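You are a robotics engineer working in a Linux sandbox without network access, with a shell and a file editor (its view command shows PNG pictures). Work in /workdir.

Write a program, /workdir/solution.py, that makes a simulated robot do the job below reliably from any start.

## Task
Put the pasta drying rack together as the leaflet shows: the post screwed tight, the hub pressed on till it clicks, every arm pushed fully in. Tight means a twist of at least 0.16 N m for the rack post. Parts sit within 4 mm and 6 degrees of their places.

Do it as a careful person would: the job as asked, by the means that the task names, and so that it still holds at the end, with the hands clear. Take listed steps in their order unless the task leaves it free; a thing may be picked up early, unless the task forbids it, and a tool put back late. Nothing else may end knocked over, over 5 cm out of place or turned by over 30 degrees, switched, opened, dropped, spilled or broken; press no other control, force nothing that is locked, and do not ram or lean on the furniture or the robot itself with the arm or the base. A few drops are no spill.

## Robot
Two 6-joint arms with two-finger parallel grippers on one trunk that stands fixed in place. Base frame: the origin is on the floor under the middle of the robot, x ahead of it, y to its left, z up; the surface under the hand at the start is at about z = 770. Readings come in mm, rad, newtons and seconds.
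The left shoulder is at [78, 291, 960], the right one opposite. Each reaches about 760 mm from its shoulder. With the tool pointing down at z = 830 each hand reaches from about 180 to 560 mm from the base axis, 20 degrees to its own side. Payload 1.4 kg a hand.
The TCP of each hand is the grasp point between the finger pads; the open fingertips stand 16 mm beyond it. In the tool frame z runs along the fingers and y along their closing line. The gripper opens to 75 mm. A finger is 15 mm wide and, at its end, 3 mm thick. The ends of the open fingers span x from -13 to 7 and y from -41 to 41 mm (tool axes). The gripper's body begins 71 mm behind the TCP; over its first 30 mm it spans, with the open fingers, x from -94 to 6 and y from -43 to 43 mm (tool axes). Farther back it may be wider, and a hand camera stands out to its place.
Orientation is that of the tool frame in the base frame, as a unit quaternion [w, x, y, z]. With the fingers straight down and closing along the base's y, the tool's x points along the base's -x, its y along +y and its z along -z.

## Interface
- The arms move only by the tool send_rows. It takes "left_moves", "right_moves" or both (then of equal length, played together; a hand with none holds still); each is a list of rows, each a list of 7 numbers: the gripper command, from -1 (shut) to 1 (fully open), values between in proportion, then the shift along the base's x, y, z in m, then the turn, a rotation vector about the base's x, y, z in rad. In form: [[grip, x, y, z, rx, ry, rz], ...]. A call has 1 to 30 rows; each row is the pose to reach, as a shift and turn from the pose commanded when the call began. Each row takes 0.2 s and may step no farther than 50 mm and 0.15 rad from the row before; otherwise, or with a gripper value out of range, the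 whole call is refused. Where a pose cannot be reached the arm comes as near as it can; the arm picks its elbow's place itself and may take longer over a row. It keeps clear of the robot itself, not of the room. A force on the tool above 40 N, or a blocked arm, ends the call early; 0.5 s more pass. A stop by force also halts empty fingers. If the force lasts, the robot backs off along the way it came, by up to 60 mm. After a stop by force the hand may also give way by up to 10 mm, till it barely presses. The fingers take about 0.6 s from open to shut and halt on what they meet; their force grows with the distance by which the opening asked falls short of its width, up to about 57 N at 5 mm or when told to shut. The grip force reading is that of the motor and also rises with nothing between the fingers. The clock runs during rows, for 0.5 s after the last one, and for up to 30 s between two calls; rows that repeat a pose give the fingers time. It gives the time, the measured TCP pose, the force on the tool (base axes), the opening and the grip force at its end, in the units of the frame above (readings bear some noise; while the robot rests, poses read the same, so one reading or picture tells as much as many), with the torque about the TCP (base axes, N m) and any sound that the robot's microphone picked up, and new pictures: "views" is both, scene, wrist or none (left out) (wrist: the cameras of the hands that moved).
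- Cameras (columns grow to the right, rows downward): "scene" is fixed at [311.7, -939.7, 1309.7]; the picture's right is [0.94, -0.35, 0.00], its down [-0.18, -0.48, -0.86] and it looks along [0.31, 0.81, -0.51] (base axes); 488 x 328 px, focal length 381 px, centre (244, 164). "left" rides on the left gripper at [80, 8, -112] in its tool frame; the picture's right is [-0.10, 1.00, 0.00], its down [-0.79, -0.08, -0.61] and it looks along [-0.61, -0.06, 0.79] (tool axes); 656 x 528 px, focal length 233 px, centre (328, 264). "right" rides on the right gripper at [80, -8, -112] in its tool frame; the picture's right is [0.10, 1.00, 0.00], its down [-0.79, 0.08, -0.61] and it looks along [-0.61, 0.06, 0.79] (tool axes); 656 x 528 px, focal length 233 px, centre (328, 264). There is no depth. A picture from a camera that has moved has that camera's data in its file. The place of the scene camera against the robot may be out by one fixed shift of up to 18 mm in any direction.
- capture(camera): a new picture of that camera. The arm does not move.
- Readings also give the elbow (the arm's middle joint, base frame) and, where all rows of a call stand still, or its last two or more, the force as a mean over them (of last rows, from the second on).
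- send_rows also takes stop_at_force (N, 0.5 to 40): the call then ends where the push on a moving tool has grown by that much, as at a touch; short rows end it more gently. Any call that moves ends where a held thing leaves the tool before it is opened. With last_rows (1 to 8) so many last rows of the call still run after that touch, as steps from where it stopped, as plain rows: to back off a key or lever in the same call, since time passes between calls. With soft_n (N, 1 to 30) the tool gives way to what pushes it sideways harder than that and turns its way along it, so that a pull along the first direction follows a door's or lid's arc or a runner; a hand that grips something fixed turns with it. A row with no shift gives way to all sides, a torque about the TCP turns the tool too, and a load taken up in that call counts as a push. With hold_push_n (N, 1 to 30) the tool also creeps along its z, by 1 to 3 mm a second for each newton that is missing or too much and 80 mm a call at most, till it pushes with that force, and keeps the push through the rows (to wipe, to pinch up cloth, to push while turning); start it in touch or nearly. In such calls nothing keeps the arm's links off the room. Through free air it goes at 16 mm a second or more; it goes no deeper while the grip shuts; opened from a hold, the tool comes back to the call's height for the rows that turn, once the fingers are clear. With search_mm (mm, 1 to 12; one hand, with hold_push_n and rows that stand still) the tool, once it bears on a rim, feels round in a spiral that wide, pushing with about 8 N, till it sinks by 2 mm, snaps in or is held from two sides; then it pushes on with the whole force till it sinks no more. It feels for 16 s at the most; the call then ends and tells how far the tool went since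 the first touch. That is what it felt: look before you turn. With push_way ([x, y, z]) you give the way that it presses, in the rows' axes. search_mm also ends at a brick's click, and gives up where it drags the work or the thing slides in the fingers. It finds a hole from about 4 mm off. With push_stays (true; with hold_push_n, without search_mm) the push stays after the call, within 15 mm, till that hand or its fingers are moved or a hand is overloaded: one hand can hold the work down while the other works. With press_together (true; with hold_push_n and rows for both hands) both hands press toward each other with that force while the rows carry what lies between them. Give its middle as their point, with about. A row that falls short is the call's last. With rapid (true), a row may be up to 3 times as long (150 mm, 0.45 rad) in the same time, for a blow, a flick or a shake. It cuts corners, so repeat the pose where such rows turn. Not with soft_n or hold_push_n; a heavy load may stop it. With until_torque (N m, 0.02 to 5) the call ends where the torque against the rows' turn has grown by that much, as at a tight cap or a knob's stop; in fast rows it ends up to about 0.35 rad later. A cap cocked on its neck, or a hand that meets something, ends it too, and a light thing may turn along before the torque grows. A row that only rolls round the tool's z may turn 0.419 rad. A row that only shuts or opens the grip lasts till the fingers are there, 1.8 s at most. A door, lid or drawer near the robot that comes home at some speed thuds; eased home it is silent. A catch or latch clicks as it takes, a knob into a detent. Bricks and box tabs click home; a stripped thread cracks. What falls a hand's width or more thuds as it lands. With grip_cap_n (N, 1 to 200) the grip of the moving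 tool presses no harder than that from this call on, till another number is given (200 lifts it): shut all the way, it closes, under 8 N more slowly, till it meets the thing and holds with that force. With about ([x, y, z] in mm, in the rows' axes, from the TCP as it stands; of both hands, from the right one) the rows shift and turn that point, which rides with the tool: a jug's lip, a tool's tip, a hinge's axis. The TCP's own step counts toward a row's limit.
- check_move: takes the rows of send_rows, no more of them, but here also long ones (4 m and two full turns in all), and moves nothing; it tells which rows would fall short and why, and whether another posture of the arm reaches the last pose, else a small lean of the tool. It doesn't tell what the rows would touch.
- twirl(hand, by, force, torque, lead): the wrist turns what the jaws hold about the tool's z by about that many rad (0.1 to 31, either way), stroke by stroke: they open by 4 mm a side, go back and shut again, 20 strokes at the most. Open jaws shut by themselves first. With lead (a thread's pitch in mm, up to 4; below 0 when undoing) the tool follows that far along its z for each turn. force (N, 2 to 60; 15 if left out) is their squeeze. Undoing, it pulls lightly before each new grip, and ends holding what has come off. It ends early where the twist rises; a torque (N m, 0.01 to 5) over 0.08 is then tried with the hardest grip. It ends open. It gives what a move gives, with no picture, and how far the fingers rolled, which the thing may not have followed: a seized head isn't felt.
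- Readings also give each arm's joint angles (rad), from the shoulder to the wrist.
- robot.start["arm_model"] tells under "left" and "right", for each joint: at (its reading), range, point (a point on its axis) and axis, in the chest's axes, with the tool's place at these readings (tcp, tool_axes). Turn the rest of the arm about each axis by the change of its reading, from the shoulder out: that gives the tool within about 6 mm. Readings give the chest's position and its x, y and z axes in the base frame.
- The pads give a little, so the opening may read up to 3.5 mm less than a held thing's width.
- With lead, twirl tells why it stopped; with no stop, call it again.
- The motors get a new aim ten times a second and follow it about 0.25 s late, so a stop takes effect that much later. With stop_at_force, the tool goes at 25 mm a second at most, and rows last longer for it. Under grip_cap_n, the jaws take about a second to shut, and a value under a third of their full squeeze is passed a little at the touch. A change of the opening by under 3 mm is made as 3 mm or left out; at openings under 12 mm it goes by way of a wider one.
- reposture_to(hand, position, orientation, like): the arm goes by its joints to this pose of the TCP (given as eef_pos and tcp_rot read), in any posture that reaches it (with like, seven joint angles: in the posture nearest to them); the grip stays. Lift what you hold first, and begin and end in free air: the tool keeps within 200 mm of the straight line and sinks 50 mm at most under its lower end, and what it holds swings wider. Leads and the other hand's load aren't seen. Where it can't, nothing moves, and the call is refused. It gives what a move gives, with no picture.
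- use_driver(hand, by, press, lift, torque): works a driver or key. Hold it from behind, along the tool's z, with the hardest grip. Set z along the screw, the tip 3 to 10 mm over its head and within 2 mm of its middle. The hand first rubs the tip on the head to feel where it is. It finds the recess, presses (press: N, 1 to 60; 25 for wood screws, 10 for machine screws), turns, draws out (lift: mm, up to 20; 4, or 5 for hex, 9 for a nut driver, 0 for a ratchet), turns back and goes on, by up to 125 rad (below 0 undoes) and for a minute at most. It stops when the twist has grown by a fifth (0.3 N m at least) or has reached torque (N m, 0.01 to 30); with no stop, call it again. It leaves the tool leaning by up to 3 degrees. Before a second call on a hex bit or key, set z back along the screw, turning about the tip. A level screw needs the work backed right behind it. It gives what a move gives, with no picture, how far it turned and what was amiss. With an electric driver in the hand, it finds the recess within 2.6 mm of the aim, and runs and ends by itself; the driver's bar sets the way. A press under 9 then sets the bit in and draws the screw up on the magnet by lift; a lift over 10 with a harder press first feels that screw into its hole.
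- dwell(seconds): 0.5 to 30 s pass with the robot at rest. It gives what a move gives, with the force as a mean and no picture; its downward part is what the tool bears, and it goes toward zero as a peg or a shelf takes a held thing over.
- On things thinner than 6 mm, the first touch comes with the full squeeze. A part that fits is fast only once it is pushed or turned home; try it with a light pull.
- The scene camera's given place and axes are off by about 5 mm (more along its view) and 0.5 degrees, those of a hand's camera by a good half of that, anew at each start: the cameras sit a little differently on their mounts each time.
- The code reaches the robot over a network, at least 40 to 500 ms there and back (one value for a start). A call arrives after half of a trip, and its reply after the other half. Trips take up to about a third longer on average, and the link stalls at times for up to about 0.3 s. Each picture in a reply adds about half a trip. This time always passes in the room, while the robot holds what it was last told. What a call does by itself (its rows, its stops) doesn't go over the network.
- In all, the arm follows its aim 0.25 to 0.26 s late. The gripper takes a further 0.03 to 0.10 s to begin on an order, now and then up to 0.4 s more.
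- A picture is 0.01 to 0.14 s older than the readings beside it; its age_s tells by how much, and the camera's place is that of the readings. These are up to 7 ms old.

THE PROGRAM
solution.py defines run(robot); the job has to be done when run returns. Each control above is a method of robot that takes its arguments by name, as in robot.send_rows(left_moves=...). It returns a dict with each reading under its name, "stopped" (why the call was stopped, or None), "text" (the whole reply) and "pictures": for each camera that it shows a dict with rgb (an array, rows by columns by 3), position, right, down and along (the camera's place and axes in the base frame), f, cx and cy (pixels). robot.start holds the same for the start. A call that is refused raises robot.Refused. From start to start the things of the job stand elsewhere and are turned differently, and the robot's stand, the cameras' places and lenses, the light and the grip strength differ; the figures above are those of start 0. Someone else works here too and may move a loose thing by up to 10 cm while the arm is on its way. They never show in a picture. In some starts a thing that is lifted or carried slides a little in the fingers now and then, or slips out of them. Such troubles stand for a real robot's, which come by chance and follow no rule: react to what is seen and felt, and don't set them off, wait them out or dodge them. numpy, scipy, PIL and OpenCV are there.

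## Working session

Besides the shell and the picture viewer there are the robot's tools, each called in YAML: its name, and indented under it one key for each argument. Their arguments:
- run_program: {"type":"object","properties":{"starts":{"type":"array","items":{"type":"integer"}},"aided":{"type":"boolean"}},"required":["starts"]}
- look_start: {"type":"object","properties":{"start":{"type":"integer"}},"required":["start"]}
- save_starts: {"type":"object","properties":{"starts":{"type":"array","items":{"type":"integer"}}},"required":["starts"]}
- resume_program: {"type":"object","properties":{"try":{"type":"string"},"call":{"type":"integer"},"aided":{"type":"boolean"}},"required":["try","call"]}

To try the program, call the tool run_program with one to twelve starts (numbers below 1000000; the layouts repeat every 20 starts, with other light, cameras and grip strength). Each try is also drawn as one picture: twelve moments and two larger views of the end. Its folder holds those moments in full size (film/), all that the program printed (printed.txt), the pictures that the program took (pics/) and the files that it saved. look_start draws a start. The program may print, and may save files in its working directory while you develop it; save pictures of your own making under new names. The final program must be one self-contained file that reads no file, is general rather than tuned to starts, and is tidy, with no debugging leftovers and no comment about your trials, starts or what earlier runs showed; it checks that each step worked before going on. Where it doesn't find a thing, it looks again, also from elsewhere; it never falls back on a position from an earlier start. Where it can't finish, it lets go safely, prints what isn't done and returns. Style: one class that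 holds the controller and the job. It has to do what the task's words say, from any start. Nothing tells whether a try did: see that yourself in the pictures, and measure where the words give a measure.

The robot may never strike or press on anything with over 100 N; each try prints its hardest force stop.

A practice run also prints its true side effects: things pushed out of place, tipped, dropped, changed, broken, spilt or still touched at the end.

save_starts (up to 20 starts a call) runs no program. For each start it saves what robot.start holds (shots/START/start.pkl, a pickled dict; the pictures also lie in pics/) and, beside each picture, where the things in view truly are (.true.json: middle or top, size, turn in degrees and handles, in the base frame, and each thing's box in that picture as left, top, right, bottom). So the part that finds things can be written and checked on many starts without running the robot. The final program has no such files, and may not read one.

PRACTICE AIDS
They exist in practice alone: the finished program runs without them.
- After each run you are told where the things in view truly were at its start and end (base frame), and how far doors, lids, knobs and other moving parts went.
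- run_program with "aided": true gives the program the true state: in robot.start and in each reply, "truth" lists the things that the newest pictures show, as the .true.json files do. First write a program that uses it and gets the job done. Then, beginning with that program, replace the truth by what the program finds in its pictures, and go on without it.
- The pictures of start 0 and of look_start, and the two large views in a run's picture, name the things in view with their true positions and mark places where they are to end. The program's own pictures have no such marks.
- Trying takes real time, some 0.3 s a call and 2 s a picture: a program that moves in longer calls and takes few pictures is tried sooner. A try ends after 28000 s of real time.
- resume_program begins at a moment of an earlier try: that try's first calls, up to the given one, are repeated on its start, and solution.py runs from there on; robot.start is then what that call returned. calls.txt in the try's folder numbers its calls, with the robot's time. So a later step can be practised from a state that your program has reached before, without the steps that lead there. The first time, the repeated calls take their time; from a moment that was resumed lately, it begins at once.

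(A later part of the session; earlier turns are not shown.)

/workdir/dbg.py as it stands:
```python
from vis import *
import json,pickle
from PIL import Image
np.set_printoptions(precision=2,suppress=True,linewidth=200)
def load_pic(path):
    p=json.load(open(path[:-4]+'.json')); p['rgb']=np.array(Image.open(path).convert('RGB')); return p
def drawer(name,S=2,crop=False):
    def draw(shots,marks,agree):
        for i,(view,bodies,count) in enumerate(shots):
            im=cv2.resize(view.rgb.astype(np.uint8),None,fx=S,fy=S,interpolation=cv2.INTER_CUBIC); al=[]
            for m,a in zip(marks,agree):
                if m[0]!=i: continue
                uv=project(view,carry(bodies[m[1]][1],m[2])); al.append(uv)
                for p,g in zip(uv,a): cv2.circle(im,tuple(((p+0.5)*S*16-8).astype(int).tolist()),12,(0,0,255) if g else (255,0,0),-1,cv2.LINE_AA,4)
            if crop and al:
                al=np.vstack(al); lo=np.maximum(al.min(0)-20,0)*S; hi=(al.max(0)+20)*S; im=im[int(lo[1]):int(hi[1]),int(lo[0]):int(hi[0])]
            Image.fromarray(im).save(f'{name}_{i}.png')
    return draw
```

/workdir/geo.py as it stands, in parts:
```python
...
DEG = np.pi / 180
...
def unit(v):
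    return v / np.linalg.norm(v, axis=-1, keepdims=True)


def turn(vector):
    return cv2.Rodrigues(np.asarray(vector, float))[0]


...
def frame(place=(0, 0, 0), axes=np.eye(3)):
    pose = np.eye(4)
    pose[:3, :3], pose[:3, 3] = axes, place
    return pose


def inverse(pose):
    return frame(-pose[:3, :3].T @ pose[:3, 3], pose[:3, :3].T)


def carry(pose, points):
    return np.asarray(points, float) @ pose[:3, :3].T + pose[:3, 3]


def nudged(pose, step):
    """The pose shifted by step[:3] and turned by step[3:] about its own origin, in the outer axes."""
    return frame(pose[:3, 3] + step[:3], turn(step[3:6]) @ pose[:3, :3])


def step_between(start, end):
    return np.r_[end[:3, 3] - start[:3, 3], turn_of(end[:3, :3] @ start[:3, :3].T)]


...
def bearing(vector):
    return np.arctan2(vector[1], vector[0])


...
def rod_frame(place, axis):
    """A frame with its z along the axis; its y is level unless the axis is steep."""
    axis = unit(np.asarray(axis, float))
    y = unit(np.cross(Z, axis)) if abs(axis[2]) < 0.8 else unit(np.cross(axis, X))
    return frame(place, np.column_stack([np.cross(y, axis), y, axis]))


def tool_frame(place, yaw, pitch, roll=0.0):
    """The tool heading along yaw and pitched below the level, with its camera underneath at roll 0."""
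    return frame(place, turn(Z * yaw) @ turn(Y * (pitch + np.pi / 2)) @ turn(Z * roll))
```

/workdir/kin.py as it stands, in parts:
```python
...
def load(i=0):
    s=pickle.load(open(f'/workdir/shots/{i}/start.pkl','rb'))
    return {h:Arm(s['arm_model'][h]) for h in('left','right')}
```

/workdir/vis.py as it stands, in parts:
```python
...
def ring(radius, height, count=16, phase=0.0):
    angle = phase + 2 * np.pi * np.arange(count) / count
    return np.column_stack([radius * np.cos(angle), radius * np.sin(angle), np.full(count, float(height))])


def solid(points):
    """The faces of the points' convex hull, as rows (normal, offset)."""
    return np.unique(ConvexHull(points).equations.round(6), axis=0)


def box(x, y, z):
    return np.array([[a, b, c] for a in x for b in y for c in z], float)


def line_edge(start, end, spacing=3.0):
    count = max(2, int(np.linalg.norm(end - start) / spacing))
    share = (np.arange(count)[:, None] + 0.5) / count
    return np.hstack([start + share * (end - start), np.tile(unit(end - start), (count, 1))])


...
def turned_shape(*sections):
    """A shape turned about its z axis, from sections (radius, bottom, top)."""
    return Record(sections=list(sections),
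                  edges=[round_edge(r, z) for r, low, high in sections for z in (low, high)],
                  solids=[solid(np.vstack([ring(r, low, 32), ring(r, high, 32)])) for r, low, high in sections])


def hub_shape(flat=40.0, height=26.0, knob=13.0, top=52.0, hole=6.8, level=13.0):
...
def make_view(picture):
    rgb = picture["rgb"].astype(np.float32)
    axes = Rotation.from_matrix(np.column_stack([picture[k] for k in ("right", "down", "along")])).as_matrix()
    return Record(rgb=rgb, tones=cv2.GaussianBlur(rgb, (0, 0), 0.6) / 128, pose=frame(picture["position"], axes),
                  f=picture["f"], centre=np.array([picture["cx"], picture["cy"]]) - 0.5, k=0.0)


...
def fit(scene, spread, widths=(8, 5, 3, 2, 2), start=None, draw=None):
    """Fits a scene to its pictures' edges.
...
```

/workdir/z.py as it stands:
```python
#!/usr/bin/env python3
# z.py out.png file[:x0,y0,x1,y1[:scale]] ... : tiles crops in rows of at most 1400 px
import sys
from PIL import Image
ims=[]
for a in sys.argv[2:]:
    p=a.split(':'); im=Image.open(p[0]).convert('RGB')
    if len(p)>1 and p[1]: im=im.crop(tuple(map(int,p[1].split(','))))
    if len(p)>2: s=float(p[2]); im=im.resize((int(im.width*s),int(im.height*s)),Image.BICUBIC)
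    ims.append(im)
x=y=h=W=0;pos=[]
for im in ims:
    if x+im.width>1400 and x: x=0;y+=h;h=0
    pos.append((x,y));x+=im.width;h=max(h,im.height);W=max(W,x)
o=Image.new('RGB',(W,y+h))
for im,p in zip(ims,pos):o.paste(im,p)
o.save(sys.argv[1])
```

View /workdir/tmp/g_0.png

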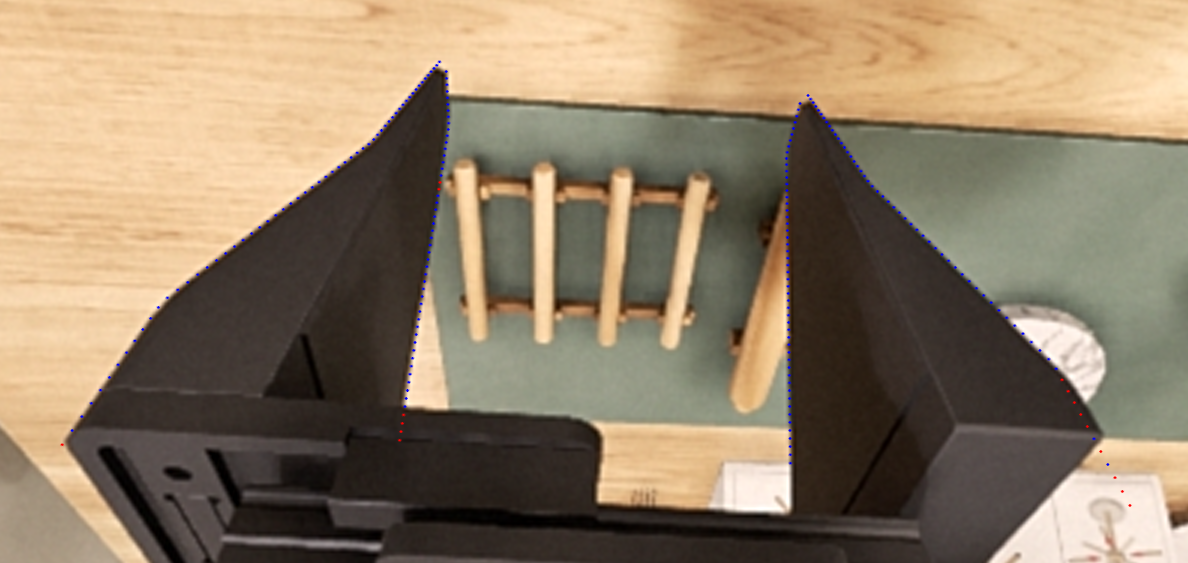

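```bash
cd /workdir
cat > parts.py <<'E'
from vis import *

# Sizes of the parts, in mm.
ARM_RADIUS, ARM_LENGTH = 6.0, 153.5
POST_RADIUS, POST_LENGTH, TENON_RADIUS, TENON_LENGTH = 14.0, 198.3, 8.3, 14.7
FOOT_RADIUS, FOOT_HEIGHT, FOOT_RIM, STUD_RADIUS, STUD_TOP = 85.0, 18.0, 15.3, 2.7, 34.0
HUB_FLAT, HUB_HEIGHT, KNOB_RADIUS, KNOB_TOP = 40.0, 26.0, 13.0, 52.0

ARM = turned_shape((ARM_RADIUS, -ARM_LENGTH / 2, ARM_LENGTH / 2))
POST = turned_shape((POST_RADIUS, 0, POST_LENGTH), (TENON_RADIUS, POST_LENGTH, POST_LENGTH + TENON_LENGTH))
FOOT = turned_shape((FOOT_RADIUS, 0, FOOT_RIM), (STUD_RADIUS, FOOT_HEIGHT, STUD_TOP))
HUB = hub_shape(HUB_FLAT, HUB_HEIGHT, KNOB_RADIUS, KNOB_TOP, 6.8, HUB_HEIGHT / 2)
SHAPES = {"arm": ARM, "post": POST, "foot": FOOT, "hub": HUB}

# The outline of one open finger in the tool frame: its back edge, then its front edge.
FINGER_LINES = (np.array([[6.8, 38.9, 14.5], [8.1, 43.5, -16.0], [9.9, 57.6, -54.4]]),
                np.array([[5.0, 37.5, 14.4], [-7.9, 37.4, 13.0], [-40.0, 37.7, -33.8]]))
FINGERS = Record(sections=[], solids=[], edges=[line_edge(a * [1, side, 1], b * [1, side, 1], 1.5) for line in FINGER_LINES
                                                for a, b in zip(line, line[1:]) for side in (-1, 1)])


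def gripper_parts(gap):
    """Corner points of the convex pieces of a hand, in the tool frame."""
    tip = [[7, 0, 16], [-9, 0, 14], [7, 2, 16], [-9, 2, 14]]
    knee = [[8, 0, -16], [-28, 0, -16], [8, 6, -16], [-28, 4, -16]]
    root = [[10, 0, -55], [-56, 0, -55], [10, 20, -55], [-56, 10, -55], [8, 0, -72], [8, 23, -72], [-94, 0, -72], [-94, 23, -72]]
    fingers = [(np.array(points, float) + Y * gap / 2) * [1, side, 1] for points in (tip + knee, knee + root) for side in (-1, 1)]
    barrel = np.vstack([ring(33, z, 12) for z in (-90, -200)]) - X * 44
    return fingers + [box((-94, 8), (-45, 45), (-60, -100)), barrel, box((-44, 80), (-12, 12), (-116, -132))]


def gripper_shape(gap):
    return Record(solids=[solid(points) for points in gripper_parts(gap)[:-1]])
E
cat > ctl.py <<'E'
from parts import *

JOINTS = [0, 1, 3, 4, 5, 6]
STIFFNESS = np.array([80.0, 80.0, 80.0, 11.0, 11.0, 11.0])
DEAD_BAND = np.array([0.45, 1.4, 0.9, 1.0, 0.85, 0.75]) * DEG


def pose_from(position, quaternion):
    return frame(position, Rotation.from_quat(np.roll(quaternion, -1)).as_matrix())


def make_chain(model, chest):
    chain = Record(at=np.array(model["at"])[JOINTS], points=carry(chest, model["point"])[JOINTS],
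                   axes=unit(np.array(model["axis"])[JOINTS]) @ chest[:3, :3].T,
                   tool=chest @ frame(model["tcp"], Rotation.from_matrix(np.transpose(model["tool_axes"])).as_matrix()))
    chain.low, chain.high = (np.array(model["range"])[JOINTS] + [0.03, -0.03]).T
    chain.low[2] = 0.36
    return chain


def links(chain, joints):
    """The tool's pose, and a point and the axis of each joint."""
    moved, points, axes = np.eye(4), [], []
    for point, axis, angle in zip(chain.points, chain.axes, joints - chain.at):
        points.append(carry(moved, point))
        axes.append(moved[:3, :3] @ axis)
        swing = turn(axis * angle)
        moved = moved @ frame(point - swing @ point, swing)
    return moved @ chain.tool, np.array(points), np.array(axes)


def forward(chain, joints):
    return links(chain, joints)[0]


def jacobian(chain, joints, point=None):
    tool, points, axes = links(chain, joints)
    return np.vstack([np.cross(axes, (tool[:3, 3] if point is None else point) - points).T, axes.T])


def solve(chain, pose, seed):
    """The joints nearest to reaching the pose, and by how many mm they miss it."""
    joints, weight = np.clip(seed, chain.low, chain.high), np.array([1, 1, 1, 200, 200, 200.0])
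    for _ in range(50):
        miss = step_between(forward(chain, joints), pose) * weight
        slopes = jacobian(chain, joints) * weight[:, None]
        pull = slopes.T @ miss
        slopes[:, ((joints <= chain.low) & (pull < 0)) | ((joints >= chain.high) & (pull > 0))] = 0
        step = np.linalg.solve(slopes.T @ slopes + 50 * np.eye(6), slopes.T @ miss)
        if np.abs(step).max() < 2e-5:
            break
        joints = np.clip(joints + step * min(1.0, 0.3 / np.abs(step).max()), chain.low, chain.high)
    return joints, float(np.linalg.norm(miss))


class Ctl:
    def __init__(self, robot):
        self.robot, self.now = robot, robot.start
        chest = frame(self.now["chest position"], Rotation.from_matrix(np.transpose(self.now["chest axes"])).as_matrix())
        self.hands = {}
        for name in ("left", "right"):
            hand = Record(name=name, chain=make_chain(robot.start["arm_model"][name], chest), offset=np.zeros(6), slack=np.zeros(6),
                          grip=1.0, aim=None)
            hand.mount = inverse(pose_from(self.now[name + "_eef_pos"], self.now[name + "_tcp_rot"])) @ make_view(self.now["pictures"][name]).pose
            self.hands[name] = hand
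        self.left, self.right = self.hands["left"], self.hands["right"]
        self.things, self.sounds = [], ""

    # ------------------------------------------------------------ readings

    def call(self, control, **arguments):
        self.now = getattr(self.robot, control)(**arguments)
        return self.now

    def joints(self, hand):
        return np.array(self.now[hand.name + "_joint angles"])[JOINTS]

    def true_joints(self, hand):
        return self.joints(hand) + hand.offset + hand.slack

    def tool(self, hand):
        return forward(hand.chain, self.true_joints(hand))

    def gap(self, hand):
        return self.now[hand.name + "_finger_gap"]

    def strain(self, hand):
        """How far each joint stands from its aim."""
        return hand.aim - self.joints(hand)

    def pose(self, thing):
        if thing.parent is None:
            return thing.local
        return (self.tool(thing.parent) if hasattr(thing.parent, "chain") else self.pose(thing.parent)) @ thing.local

    def attach(self, thing, parent):
        pose = self.pose(thing)
        thing.parent, thing.local = parent, np.eye(4)
        thing.local = inverse(self.pose(thing)) @ pose

    # ------------------------------------------------------------ moves

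    def take_command(self, hand):
        """Gives the arm an aim that is known exactly: the pose in which it stands."""
        hand.aim = np.clip(self.joints(hand), hand.chain.low, hand.chain.high)
        pose = forward(hand.chain, hand.aim)
        self.call("reposture_to", hand=hand.name, position=pose[:3, 3].tolist(),
                  orientation=np.roll(Rotation.from_matrix(pose[:3, :3]).as_quat(), 1).tolist(), like=np.insert(hand.aim, 2, 0).tolist())

    def play(self, *tracks, **options):
        """Plays (hand, joint aims) tracks together, adding rows wherever a step is too long."""
        count = max(len(aims) for _, aims in tracks)
        tracks = [(hand, np.clip([hand.aim, *aims, *[aims[-1]] * (count - len(aims))], hand.chain.low, hand.chain.high)) for hand, aims in tracks]
        times = []
        for k in range(count):
            steps = [step_between(forward(hand.chain, aims[k]), forward(hand.chain, aims[k + 1])) for hand, aims in tracks]
            pieces = int(max(max(np.linalg.norm(s[:3]) / 44, np.linalg.norm(s[3:]) / 0.135) for s in steps)) + 1
            times += list(k + np.arange(1, pieces + 1) / pieces)
        for first in range(0, len(times), 30):
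            moves = {}
            for hand, aims in tracks:
                start = forward(hand.chain, hand.aim)
                rows = np.array([np.interp(times[first:first + 30], np.arange(count + 1), column) for column in aims.T]).T
                moves[hand.name + "_moves"] = [[hand.grip, *(step_between(start, forward(hand.chain, row)) * [.001, .001, .001, 1, 1, 1]).tolist()] for row in rows]
                hand.aim = rows[-1]
            self.call("send_rows", **moves, **options)

    def line(self, hand, *poses, pace=35.0):
        """Joint readings along straight lines from where the tool is through the poses."""
        joints, path = self.true_joints(hand), []
        start = forward(hand.chain, joints)
        for pose in poses:
            step = step_between(start, pose)
            count = int(max(np.linalg.norm(step[:3]), 300 * np.linalg.norm(step[3:])) / pace) + 1
            for share in np.arange(1, count + 1) / count:
                joints, miss = solve(hand.chain, nudged(start, step * share), joints)
                path.append(joints - hand.offset - hand.slack)
            start = pose
        if miss > 2: print('UNREACHABLE', hand.name, miss, joints)
        return path

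    def against_friction(self, hand, path):
        """Aims that lead each moving joint by its dead band, and let it rest at the end."""
        path = [*path[:-1], (path[-1] + path[-2]) / 2, path[-1]] if len(path) > 1 else path
        reached, lead, aims = self.joints(hand), np.zeros(6), []
        for joints in path:
            moving = np.abs(joints - reached) > 0.12 * DEG
            lead = np.where(moving, np.sign(joints - reached) * DEAD_BAND, lead)
            reached = np.where(moving, joints, reached)
            aims.append(joints + lead)
        return aims + [aims[-1]] * 2 + [path[-1]]

    def move(self, hand, *poses, pace=35.0, within=None, **options):
        self.play((hand, self.against_friction(hand, self.line(hand, *poses, pace=pace))), **options)
        for _ in range(4 if within else 0):
            if np.linalg.norm(self.tool(hand)[:3, 3] - poses[-1][:3, 3]) < within:
                break
            self.play((hand, self.against_friction(hand, self.line(hand, poses[-1]))))

    def set_grip(self, hand, opening, **options):
        hand.grip = opening / 37.5 - 1
        self.play((hand, [hand.aim]), **options)

    # ------------------------------------------------------------ seeing

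    def shoot(self, hand):
        reply = self.call("capture", camera=hand.name)
        view = make_view(reply["pictures"][hand.name])
        view.hand = hand
        view.joints = {other.name: self.joints(other) for other in self.hands.values()}
        view.grippers = {other.name: gripper_shape(self.gap(other)) for other in self.hands.values()}
        return view

    def calibrate_mount(self, hand, views):
        def scene(x):
            return [(view, [(FINGERS, inverse(nudged(hand.mount, x)))], 1) for view in views]
        result = fit(scene, [2.5, 2.5, 2.5, 0.004, 0.004, 0.004], (14, 10, 7, 5, 3, 2))
        hand.mount = nudged(hand.mount, result.x)
        return result

    def look(self, views, loose=(), widths=(8, 5, 3, 2, 2), play=0.6 * DEG, draw=None):
        """Fits the hands and the loose (thing, spread) pairs to pictures taken in one and the same state."""
        hands = list(self.hands.values())
        things = self.things

        def place(x):
            poses = {id(hand): forward(hand.chain, views[0].joints[hand.name] + hand.offset + x[6 * k:6 * k + 6]) for k, hand in enumerate(hands)}
            locals_ = {id(thing): nudged(thing.local, x[12 + 6 * k:18 + 6 * k]) for k, (thing, _) in enumerate(loose)}

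            def pose(thing):
                if id(thing) not in poses:
                    poses[id(thing)] = (np.eye(4) if thing.parent is None else pose(thing.parent)) @ locals_.get(id(thing), thing.local)
                return poses[id(thing)]
            return pose

        def scene(x):
            pose, shots = place(x), []
            for view in views:
                back = inverse(pose(view.hand) @ view.hand.mount)
                shots.append((view, [(thing.shape, back @ pose(thing)) for thing in things]
                              + [(view.grippers[hand.name], back @ pose(hand)) for hand in hands], len(things)))
            return shots

        spread = np.concatenate([np.full(12, play)] + [np.maximum(spread, 1e-6) for _, spread in loose])
        start = np.concatenate([hand.slack for hand in hands] + [np.zeros(6 * len(loose))])
        result = fit(scene, spread, widths, start, draw)
        for k, hand in enumerate(hands):
            hand.slack = result.x[6 * k:6 * k + 6]
        for k, (thing, _) in enumerate(loose):
            thing.local = nudged(thing.local, result.x[12 + 6 * k:18 + 6 * k])
        return result
E
cat > exp.py <<'E'
"""development subclass: logging, truth start, state snapshots for resume"""
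from ctl import *
from dbg import drawer
import pickle,os,glob
np.set_printoptions(precision=2,suppress=True,linewidth=220)
STD=('t:','left_','right_','chest','left joints','right joints')
BOARD=Record(sections=[],solids=[],edges=[line_edge(np.array(a,float),np.array(b,float),8) for a,b in [((410,-540,777.7),(410,260,777.7)),((730,-540,777.7),(730,260,777.7)),((430,-560,777.7),(710,-560,777.7)),((430,280,777.7),(710,280,777.7))]])
def sp(x,y,z,a,b,c): return np.array([x,y,z,a*DEG,b*DEG,c*DEG])
def T(p,yaw,pitch,roll=0): return tool_frame(np.array(p,float),yaw*DEG,pitch*DEG,roll*DEG)
class Exp(Ctl):
    n=0; verbose=False
    def call(self,control,**a):
        o=super().call(control,**a)
        if control!='capture': self.n+=1
        extra=[l for l in o['text'].split('\n') if not l.startswith(STD)]
        if control=='capture': extra=[]
        if extra or o['stopped']: print(f'  [{self.n}] t={o["t"]}',control,o['stopped'],extra)
        return o
    def save(self,name):
        print('SNAP',name,'call',self.n,'t',self.now['t'])
        pickle.dump({k:v for k,v in self.__dict__.items() if k not in('robot','now')},open(name+'.snap','wb'))
    @classmethod
    def restore(cls,robot,path):
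        s=cls.__new__(cls); s.__dict__.update(pickle.load(open(path,'rb'))); s.robot=robot; s.now=robot.start
        for t in s.things:
            if t.kind in SHAPES: t.shape=SHAPES[t.kind]
        return s
    def nominal(s):
        mk=lambda kind,pose,shape=None:Record(kind=kind,shape=shape or SHAPES[kind],local=pose,parent=None)
        s.arms=[mk('arm',rod_frame([520,y,793],X)) for y in (-526,-481,-436,-391,109,154,199,244)]
        s.post=mk('post',rod_frame([445.5,-327,800.8],X)); s.foot=mk('foot',frame([638.3,-140,779.3])); s.hub=mk('hub',frame([510,32,779.3]))
        s.things=[s.foot,s.post,s.hub,*s.arms,mk('board',np.eye(4),BOARD)]
    def see(s,hands,loose=(),tag=None,**k):
        views=[s.shoot(h) for h in hands]
        s.k=getattr(s,'k',0)+1
        pickle.dump(({a:b for a,b in s.__dict__.items() if a not in('robot',)},views),open(f'look{s.k:03d}.pkl','wb')) if getattr(s,'keep',False) else None
        r=s.look(views,loose,draw=drawer(f'v{s.k:03d}'),**k)
        print(f'  look {s.k}',tag or '',[(h.name[0],h.slack/DEG) for h in hands],'moved',[(t.kind,r.x[12+6*i:18+6*i]/sp(1,1,1,1,1,1)) for i,(t,_) in enumerate(loose)],{f'{a}{s.things[b].kind}':f'{r.good[a,b]}/{r.share[a,b]:.1f}' for a,b in r.good if b<3 or any(s.things[b] is t for t,_ in loose)})
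        return r
    def truth(s,*names):
        for t in s.now.get('truth',[]):
            if any(t['name'].endswith(n) for n in names) and not (t['name']=='rack arm' and t['centre'][2]==793): print('     TRUE',t['name'],t['centre'],t['yaw'],t['tilt'],t['foot_top_z'])
    def st(s,h,tag=''):
        P=s.tool(h); print(f'  [{s.n}]',tag,h.name[0],P[:3,3],'z',P[:3,2],'strain',s.strain(h)/DEG,'F',s.now[h.name+'_wrist_force'],'gap',s.gap(h))
    def quick_survey(s):
        s.nominal()
        for h,poses in ((s.right,[T([500,-350,900],0,75),T([520,-180,900],10,70)]),(s.left,[T([470,150,900],-10,75),T([500,20,900],-30,65)])):
            s.take_command(h); offs=[]
            for i,P in enumerate(poses):
                s.move(h,P)
                if i==0: r=s.calibrate_mount(h,[s.shoot(h)]); print('mount',r.x[:3],r.share)
                s.see([h],widths=(20,14,10,8,5,3,2,2),play=3*DEG); offs.append(h.slack.copy())
            h.offset=np.mean(offs,0); h.slack=h.slack-h.offset
            s.move(h,T([400,-330,920],0,70) if h is s.right else T([400,150,920],-20,70))
E
cat > solution.py <<'E'
import sys; sys.path.insert(0,'/workdir')
from exp import *
def run(robot):
    s=Exp(robot); s.quick_survey(); R,L=s.right,s.left; s.save('survey')
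    d=80
    g=carry(s.pose(s.post),[0,0,d])
    s.move(R,T(g+[0,0,60],0,90)); s.see([R]); s.st(R)
    s.move(R,T(g+[0,0,20],0,90),within=2); s.see([R]); s.st(R)
    s.move(R,T(g+[0,0,1],0,90),within=1.5); s.st(R); s.see([R])
    s.set_grip(R,0); s.st(R); s.attach(s.post,R); s.see([R],[(s.post,sp(2,2,2,2,2,2))]); print(s.post.local)
    s.move(R,T(g+[0,0,60],0,90)); s.see([R],[(s.post,sp(2,2,2,2,2,2))]); s.st(R); print(s.post.local); s.truth('post')
    s.move(R,T([520,-260,920],10,45),T([560,-190,930],15,0));s.st(R)
    s.move(L,T([560,-20,850],-50,45))
    s.see([R,L],[(s.post,sp(2,2,2,2,2,2))]);print(s.post.local); s.truth('post')
    stud=carry(s.pose(s.foot),[0,0,STUD_TOP])
    def aim(h): return frame(stud+Z*h,turn(Z*15*DEG))@frame(axes=turn(Z*(-bearing(inverse(s.post.local)[:3,2]))))@inverse(s.post.local)
    s.move(R,aim(25),within=2); s.see([R,L],[(s.post,sp(2,2,2,2,2,2))]); s.st(R); print(s.pose(s.post)); s.truth('post')
    s.move(R,aim(8),within=1); s.see([R,L],[(s.post,sp(1,1,1,1,1,1))]); s.st(R); print(s.pose(s.post)); s.truth('post')
    s.save('above')
E
```

```text
(no output)
```

run_program:
  starts: [0]
  aided: true

```text
start 0: the program crashed; ended at 5 s after 3 calls; force stops 0; side effects: none; picture: runs/005_start0/film.png
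truly, at the start (base frame, mm): rack arm middle [520.0, 109.0, 793.0], turned -90.0 degrees; rack arm middle [520.0, -391.0, 793.0], turned -90.0 degrees; rack arm middle [520.0, 154.0, 793.0], turned -90.0 degrees; rack arm middle [520.0, -436.0, 793.0], turned -90.0 degrees; rack arm middle [520.0, 199.0, 793.0], turned -90.0 degrees; rack arm middle [520.0, -481.0, 793.0], turned -90.0 degrees; rack arm middle [520.0, 244.0, 793.0], turned -90.0 degrees; rack arm middle [520.0, -526.0, 793.0], turned -90.0 degrees; rack post middle [553.0, -327.0, 801.0], turned -90.0 degrees; rack hub middle [510.0, 32.0, 806.0], turned -90.0 degrees
truly, at the end (base frame, mm): rack arm middle [520.0, 109.0, 793.0], turned -90.0 degrees; rack arm middle [520.0, -391.0, 793.0], turned -90.0 degrees; rack arm middle [520.0, 154.0, 793.0], turned -90.0 degrees; rack arm middle [520.0, -436.0, 793.0], turned -90.0 degrees; rack arm middle [520.0, 199.0, 793.0], turned -90.0 degrees; rack arm middle [520.0, -481.0, 793.0], turned -90.0 degrees; rack arm middle [520.0, 244.0, 793.0], turned -90.0 degrees; rack arm middle [520.0, -526.0, 793.0], turned -90.0 degrees; rack post middle [553.0, -327.0, 801.0], turned -90.0 degrees; rack hub middle [510.0, 32.0, 806.0], turned -90.0 degrees; green work board middle [570.0, -140.0, 783.0], turned -90.0 degrees; pasta rack foot middle [638.0, -140.0, 796.0], turned -90.0 degrees
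Traceback (most recent call last):
  File "solution.py", line 4, in run
    s=Exp(robot); s.quick_survey(); R,L=s.right,s.left; s.save('survey')
                  ~~~~~~~~~~~~~~^^
  File "/workdir/exp.py", line 51, in quick_survey
    if i==0: r=s.calibrate_mount(h,[s.shoot(h)]); print('mount',r.x[:3],r.share)
                                    ~~~~~~~^^^
  File "/workdir/ctl.py", line 170, in shoot
    view.joints = {other.name: self.joints(other) for other in self.hands.values()}
                               ~~~~~~~~~~~^^^^^^^
  File "/workdir/ctl.py", line 76, in joints
    return np.array(self.now[hand.name + "_joint angles"])[JOINTS]
                    ~~~~~~~~^^^^^^^^^^^^^^^^^^^^^^^^^^^^^
KeyError: 'left_joint angles'
```

```bash
cd /workdir; D=$(ls -d runs/* | tail -1); echo $D; cut -c1-330 $D/printed.txt | head -40; tail -3 $D/calls.txt
```

```text
runs/005_start0
Traceback (most recent call last):
  File "solution.py", line 4, in run
    s=Exp(robot); s.quick_survey(); R,L=s.right,s.left; s.save('survey')
                  ~~~~~~~~~~~~~~^^
  File "/workdir/exp.py", line 51, in quick_survey
    if i==0: r=s.calibrate_mount(h,[s.shoot(h)]); print('mount',r.x[:3],r.share)
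                                    ~~~~~~~^^^
  File "/workdir/ctl.py", line 170, in shoot
    view.joints = {other.name: self.joints(other) for other in self.hands.values()}
                               ~~~~~~~~~~~^^^^^^^
  File "/workdir/ctl.py", line 76, in joints
    return np.array(self.now[hand.name + "_joint angles"])[JOINTS]
                    ~~~~~~~~^^^^^^^^^^^^^^^^^^^^^^^^^^^^^
KeyError: 'left_joint angles'
1 0.9 s reposture_to
2 4.1 s send_rows
3 4.3 s capture
```

```bash
cd /workdir; python3 - <<'E'
s=open('ctl.py').read()
a=s.index('    def shoot(');b=s.index('    def calibrate_mount')
s=s[:a]+'''    def shoot(self, *hands):
        self.play(*[(hand, [hand.aim]) for hand in hands], views="wrist")
        views = [make_view(self.now["pictures"][hand.name]) for hand in hands]
        for hand, view in zip(hands, views):
            view.hand = hand
            view.joints = {other.name: self.joints(other) for other in self.hands.values()}
            view.grippers = {other.name: gripper_shape(self.gap(other)) for other in self.hands.values()}
        return views

'''+s[b:]
open('ctl.py','w').write(s)
s=open('exp.py').read()
s=s.replace('[s.shoot(h) for h in hands]','s.shoot(*hands)').replace('[s.shoot(h)]','s.shoot(h)').replace("if control!='capture': self.n+=1","self.n+=1")
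open('exp.py','w').write(s)
E
```

```text
(no output)
```

run_program:
  starts: [0]
  aided: true

```text
start 0: the program ran to its end; ended at 86 s after 43 calls; force stops 0; side effects: pasta post is still touched; picture: runs/006_start0/film.png
truly, at the start (base frame, mm): rack arm middle [520.0, 109.0, 793.0], turned -90.0 degrees; rack arm middle [520.0, -391.0, 793.0], turned -90.0 degrees; rack arm middle [520.0, 154.0, 793.0], turned -90.0 degrees; rack arm middle [520.0, -436.0, 793.0], turned -90.0 degrees; rack arm middle [520.0, 199.0, 793.0], turned -90.0 degrees; rack arm middle [520.0, -481.0, 793.0], turned -90.0 degrees; rack arm middle [520.0, 244.0, 793.0], turned -90.0 degrees; rack arm middle [520.0, -526.0, 793.0], turned -90.0 degrees; rack post middle [553.0, -327.0, 801.0], turned -90.0 degrees; rack hub middle [510.0, 32.0, 806.0], turned -90.0 degrees
truly, at the end (base frame, mm): rack arm middle [520.0, 109.0, 793.0], turned -90.0 degrees; rack arm middle [520.0, -391.0, 793.0], turned -90.0 degrees; rack arm middle [520.0, -436.0, 793.0], turned -90.0 degrees; rack arm middle [520.0, -481.0, 793.0], turned -90.0 degrees; rack arm middle [520.0, -526.0, 793.0], turned -90.0 degrees; rack post middle [636.0, -137.0, 921.0], turned -67.0 degrees; rack hub middle [510.0, 32.0, 806.0], turned -90.0 degrees; pasta rack foot middle [638.0, -140.0, 796.0], turned -90.0 degrees; green work board middle [570.0, -140.0, 783.0], turned -90.0 degrees; pasta rack leaflet middle [892.0, -106.0, 903.0], turned -90.0 degrees; fork middle [945.0, -380.0, 773.0], turned -177.0 degrees; pepper mill top middle [1059.0, -176.0, 914.0], turned to -0.0 degrees (shut 0.0, open 360.0); pepper mill middle [1059.0, -176.0, 830.0], turned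 96.0 degrees
truly, parts that move: pepper mill top turns from 0 (shut) to 360 (open) degrees: -0 at the start, -0 to -0 on the way, -0 at the end
post': '83/0.9'}
[[-0.01 -0.   -1.   80.45]
 [ 0.    1.   -0.    0.17]
 [ 1.   -0.   -0.01  1.89]
 [ 0.    0.    0.    1.  ]]
  look 9  [('r', array([-0.1 ,  0.14,  0.29, -0.07,  0.1 ,  0.02]))] moved [('post', array([ 0.02,  0.04,  0.38,  0.  , -0.12,  0.02]))] {'0foot': '170/0.7', '0post': '80/0.9'}
  [28]  r [ 522.04 -325.87  847.13] z [-0.03  0.   -1.  ] strain [-0.09 -1.14 -1.17  0.94 -0.05  0.04] F [4.1, -1.0, -1.1] gap 26.9
[[-0.01 -0.   -1.   80.47]
 [ 0.    1.   -0.    0.21]
 [ 1.   -0.   -0.01  2.27]
 [ 0.    0.    0.    1.  ]]
     TRUE rack post [548.0, -325.0, 843.0] -90.0 91 [825.0, 862.0]
  [29]  r [ 556.14 -191.02  916.04] z [ 0.96  0.26 -0.05] strain [ 0.09 -0.42 -0.46 -1.8   0.2   0.06] F [1.3, -0.4, -0.6] gap 26.9
  look 10  [('r', array([-0.14,  0.21,  0.17,  0.05,  0.16,  0.37])), ('l', array([-0.21,  0.37, -0.05,  0.01, -0.04, -0.27]))] moved [('post', array([-0.21,  0.04,  0.99,  0.  , -0.16, -0.01]))] {'0foot': '80/0.6', '0post': '86/0.9', '1foot': '137/0.5', '1post': '1/0.1', '1hub': '64/0.6'}
[[-0.01 -0.   -1.   80.26]
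 [ 0.    1.   -0.    0.25]
 [ 1.   -0.   -0.01  3.27]
 [ 0.    0.    0.    1.  ]]
     TRUE rack post [565.0, -187.0, 945.0] -67.0 3 [837.0, 1053.0]
  look 11  [('r', array([-0.2 ,  0.82, -0.49,  0.13,  0.2 ,  0.33])), ('l', array([-0.17,  0.37,  0.01, -0.03, -0.04, -0.31]))] moved [('post', array([-0.1 ,  0.09,  1.16,  0.  ,  0.57, -0.13]))] {'0foot': '51/0.8', '0post': '88/0.9', '1foot': '153/0.6', '1post': '62/1.0', '1hub': '64/0.6'}
  [37]  r [ 638.06 -141.41  912.2 ] z [ 0.97  0.26 -0.03] strain [ 0.03 -0.15  0.03 -0.76 -0.07 -0.  ] F [-0.9, -0.7, -0.2] gap 26.9
[[   0.97   -0.26    0.02  640.03]
 [   0.26    0.97    0.01 -140.79]
 [  -0.03   -0.      1.    831.95]
 [   0.      0.      0.      1.  ]]
     TRUE rack post [642.0, -136.0, 942.0] -67.0 2 [834.0, 1050.0]
  look 12  [('r', array([-0.16,  0.68, -0.37,  0.36,  0.06,  0.45])), ('l', array([-0.15,  0.38, -0.07,  0.02, -0.06, -0.32]))] moved [('post', array([-0.05,  0.05,  0.16, -0.  , -0.06,  0.02]))] {'0foot': '61/0.5', '0post': '86/0.9', '1foot': '123/0.5', '1post': '51/0.8', '1hub': '61/0.5'}
  [43]  r [ 630.93 -140.72  891.52] z [ 0.96  0.26 -0.04] strain [-0.08 -0.21 -0.27 -1.36 -0.04 -0.12] F [0.7, 0.3, -1.2] gap 26.9
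[[   0.96   -0.26    0.03  632.14]
 [   0.26    0.96    0.   -139.65]
 [  -0.03    0.      1.    811.3 ]
 [   0.      0.      0.      1.  ]]
     TRUE rack post [636.0, -137.0, 921.0] -67.0 2 [813.0, 1029.0]
SNAP above call 43 t 85.7
```

```bash
cd /workdir; D=$(ls -d runs/* | tail -1); echo $D; cut -c1-330 $D/printed.txt | head -40; tail -3 $D/calls.txt
```

```text
runs/006_start0
mount [ 2.58  1.56 -1.12] {(0, 0): 1.0}
  look 1  [('r', array([-0.95, -1.09,  1.69, -1.49, -1.94, -0.28]))] moved [] {'0foot': '132/0.6', '0post': '174/0.9', '0hub': '60/0.8'}
  look 2  [('r', array([-0.55, -1.35,  2.41, -1.76, -1.53, -0.1 ]))] moved [] {'0foot': '189/0.7', '0post': '142/1.0', '0hub': '244/0.8'}
mount [ 2.84  2.07 -2.23] {(0, 0): 1.0}
  look 3  [('l', array([-0.43, -1.88,  3.15, -2.73, -1.49,  2.05]))] moved [] {'0foot': '130/0.6', '0post': '101/0.9', '0hub': '211/0.8'}
  look 4  [('l', array([-0.33, -2.14,  4.18, -3.35, -1.29,  2.13]))] moved [] {'0foot': '195/0.7', '0post': '103/0.7', '0hub': '250/0.8'}
SNAP survey call 14 t 28.9
  look 5  [('r', array([-0.14, -0.08,  0.42, -0.1 , -0.04,  0.01]))] moved [] {'0foot': '143/0.7', '0post': '171/0.9'}
  [16]  r [ 524.7  -327.59  863.72] z [ 0.01  0.   -1.  ] strain [-0.01  1.04 -1.04  0.55  0.12  0.08] F [-0.2, 0.8, 0.5] gap 74.9
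  look 6  [('r', array([-0.14, -0.04,  0.5 , -0.35,  0.2 ,  0.1 ]))] moved [] {'0foot': '129/0.7', '0post': '140/1.0'}
  [22]  r [ 526.34 -327.87  819.17] z [-0. -0. -1.] strain [ 0.01 -0.45  0.66 -0.36 -0.01  0.07] F [-3.0, 0.7, -1.0] gap 74.9
  [23]  r [ 524.97 -327.46  802.76] z [-0. -0. -1.] strain [ 0.01 -0.09  0.36 -0.46 -0.14 -0.02] F [-8.8, 0.2, -0.8] gap 74.9
  look 7  [('r', array([-0.1 , -0.05,  0.6 , -0.47,  0.35,  0.1 ]))] moved [] {'0foot': '127/0.6', '0post': '122/0.9'}
  [25]  r [ 526.12 -326.58  803.13] z [ 0. -0. -1.] strain [-0.05  0.03  0.36 -0.29  0.03 -0.13] F [-0.5, -0.2, -0.1] gap 26.9
  look 8  [('r', array([-0.1 ,  0.01,  0.53, -0.46,  0.28,  0.1 ]))] moved [('post', array([-0.18,  0.65, -0.27, -0.  , -0.6 ,  0.16]))] {'0foot': '101/0.5', '0post': '83/0.9'}
[[-0.01 -0.   -1.   80.45]
 [ 0.    1.   -0.    0.17]
 [ 1.   -0.   -0.01  1.89]
 [ 0.    0.    0.    1.  ]]
  look 9  [('r', array([-0.1 ,  0.14,  0.29, -0.07,  0.1 ,  0.02]))] moved [('post', array([ 0.02,  0.04,  0.38,  0.  , -0.12,  0.02]))] {'0foot': '170/0.7', '0post': '80/0.9'}
  [28]  r [ 522.04 -325.87  847.13] z [-0.03  0.   -1.  ] strain [-0.09 -1.14 -1.17  0.94 -0.05  0.04] F [4.1, -1.0, -1.1] gap 26.9
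[[-0.01 -0.   -1.   80.47]
 [ 0.    1.   -0.    0.21]
 [ 1.   -0.   -0.01  2.27]
 [ 0.    0.    0.    1.  ]]
     TRUE rack post [548.0, -325.0, 843.0] -90.0 91 [825.0, 862.0]
  [29]  r [ 556.14 -191.02  916.04] z [ 0.96  0.26 -0.05] strain [ 0.09 -0.42 -0.46 -1.8   0.2   0.06] F [1.3, -0.4, -0.6] gap 26.9
  look 10  [('r', array([-0.14,  0.21,  0.17,  0.05,  0.16,  0.37])), ('l', array([-0.21,  0.37, -0.05,  0.01, -0.04, -0.27]))] moved [('post', array([-0.21,  0.04,  0.99,  0.  , -0.16, -0.01]))] {'0foot': '80/0.6', '0post': '86/0.9', '1foot': '137/0.5', '1post': '1/0.1', '1hub': '64/0.6'}
[[-0.01 -0.   -1.   80.26]
 [ 0.    1.   -0.    0.25]
 [ 1.   -0.   -0.01  3.27]
 [ 0.    0.    0.    1.  ]]
     TRUE rack post [565.0, -187.0, 945.0] -67.0 3 [837.0, 1053.0]
  look 11  [('r', array([-0.2 ,  0.82, -0.49,  0.13,  0.2 ,  0.33])), ('l', array([-0.17,  0.37,  0.01, -0.03, -0.04, -0.31]))] moved [('post', array([-0.1 ,  0.09,  1.16,  0.  ,  0.57, -0.13]))] {'0foot': '51/0.8', '0post': '88/0.9', '1foot': '153/0.6', '1post': '62/1.0', '1hub': '64/0.6'}
  [37]  r [ 638.06 -141.41  912.2 ] z [ 0.97  0.26 -0.03] strain [ 0.03 -0.15  0.03 -0.76 -0.07 -0.  ] F [-0.9, -0.7, -0.2] gap 26.9
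[[   0.97   -0.26    0.02  640.03]
 [   0.26    0.97    0.01 -140.79]
 [  -0.03   -0.      1.    831.95]
 [   0.      0.      0.      1.  ]]
     TRUE rack post [642.0, -136.0, 942.0] -67.0 2 [834.0, 1050.0]
41 83.2 s send_rows
42 84.8 s send_rows
43 85.7 s send_rows
```

```bash
cd /workdir; D=runs/006_start0; ./z.py tmp/a.png $D/v012_0.png:200,0,1100,800:0.75 $D/v012_1.png:300,100,1100,900:0.85 $D/v011_0.png:400,0,900,400:1.2 $D/film/11*.png::0.9
```

```text
Traceback (most recent call last):
  File "/workdir/./z.py", line 7, in <module>
    p=a.split(':'); im=Image.open(p[0]).convert('RGB')
                       ~~~~~~~~~~^^^^^^
FileNotFoundError: [Errno 2] No such file or directory: 'runs/006_start0/film/11*.png'
```

View /workdir/tmp/a.png

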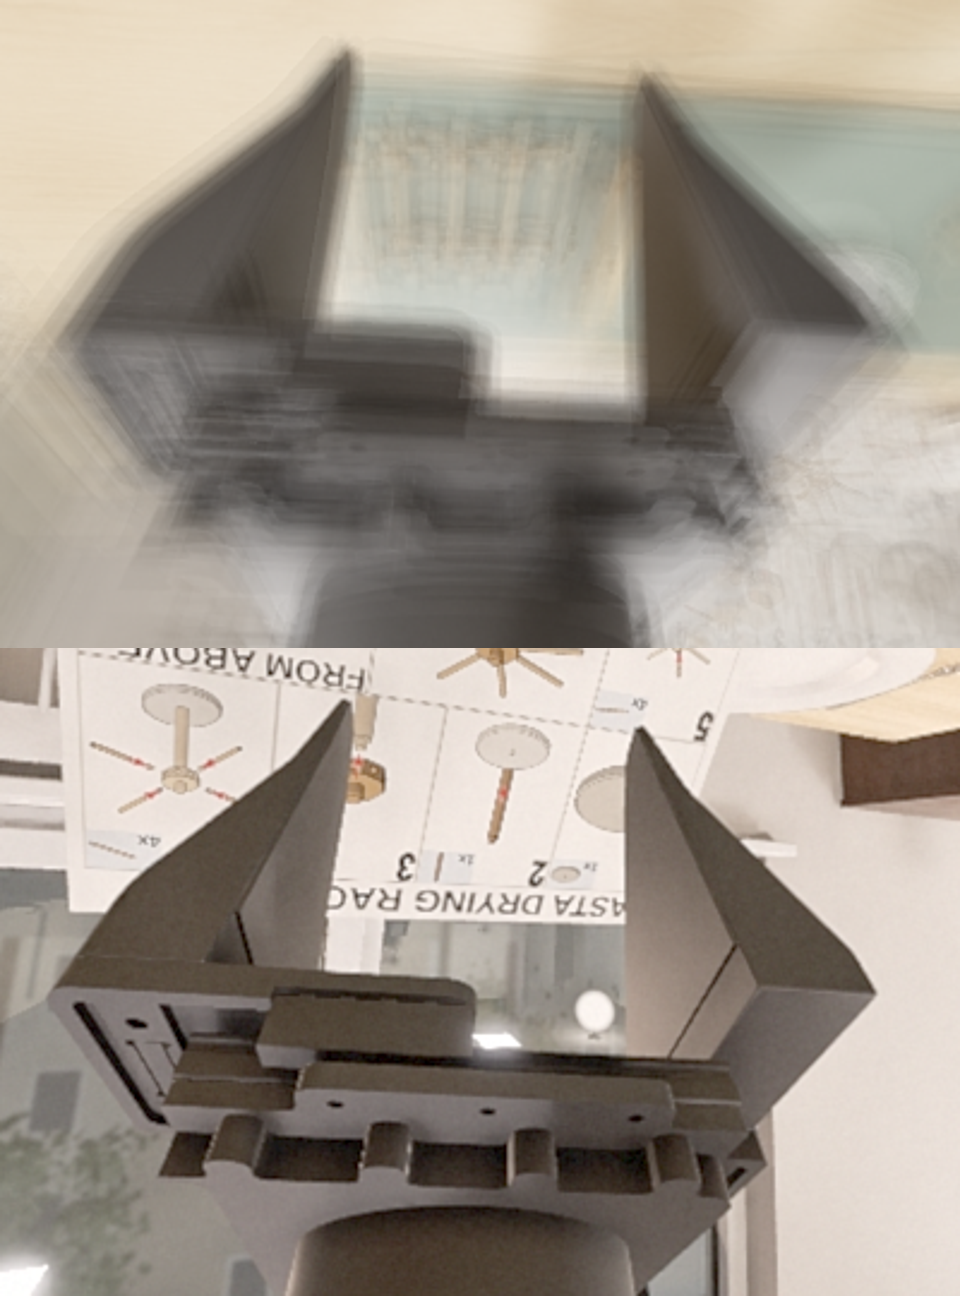

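```bash
cd /workdir; sed -i 's/im=Image.open(p\[0\])/im=Image.open(sorted(__import__("glob").glob(p[0]))[-1])/' z.py; D=runs/006_start0; ./z.py tmp/a.png $D/v012_0.png:300,0,1100,600:0.85 $D/v012_1.png:300,200,1100,800:0.85 $D/v011_0.png:400,0,900,400:1 "$D/film/11*.png::0.9"
```

```text
(no output)
```

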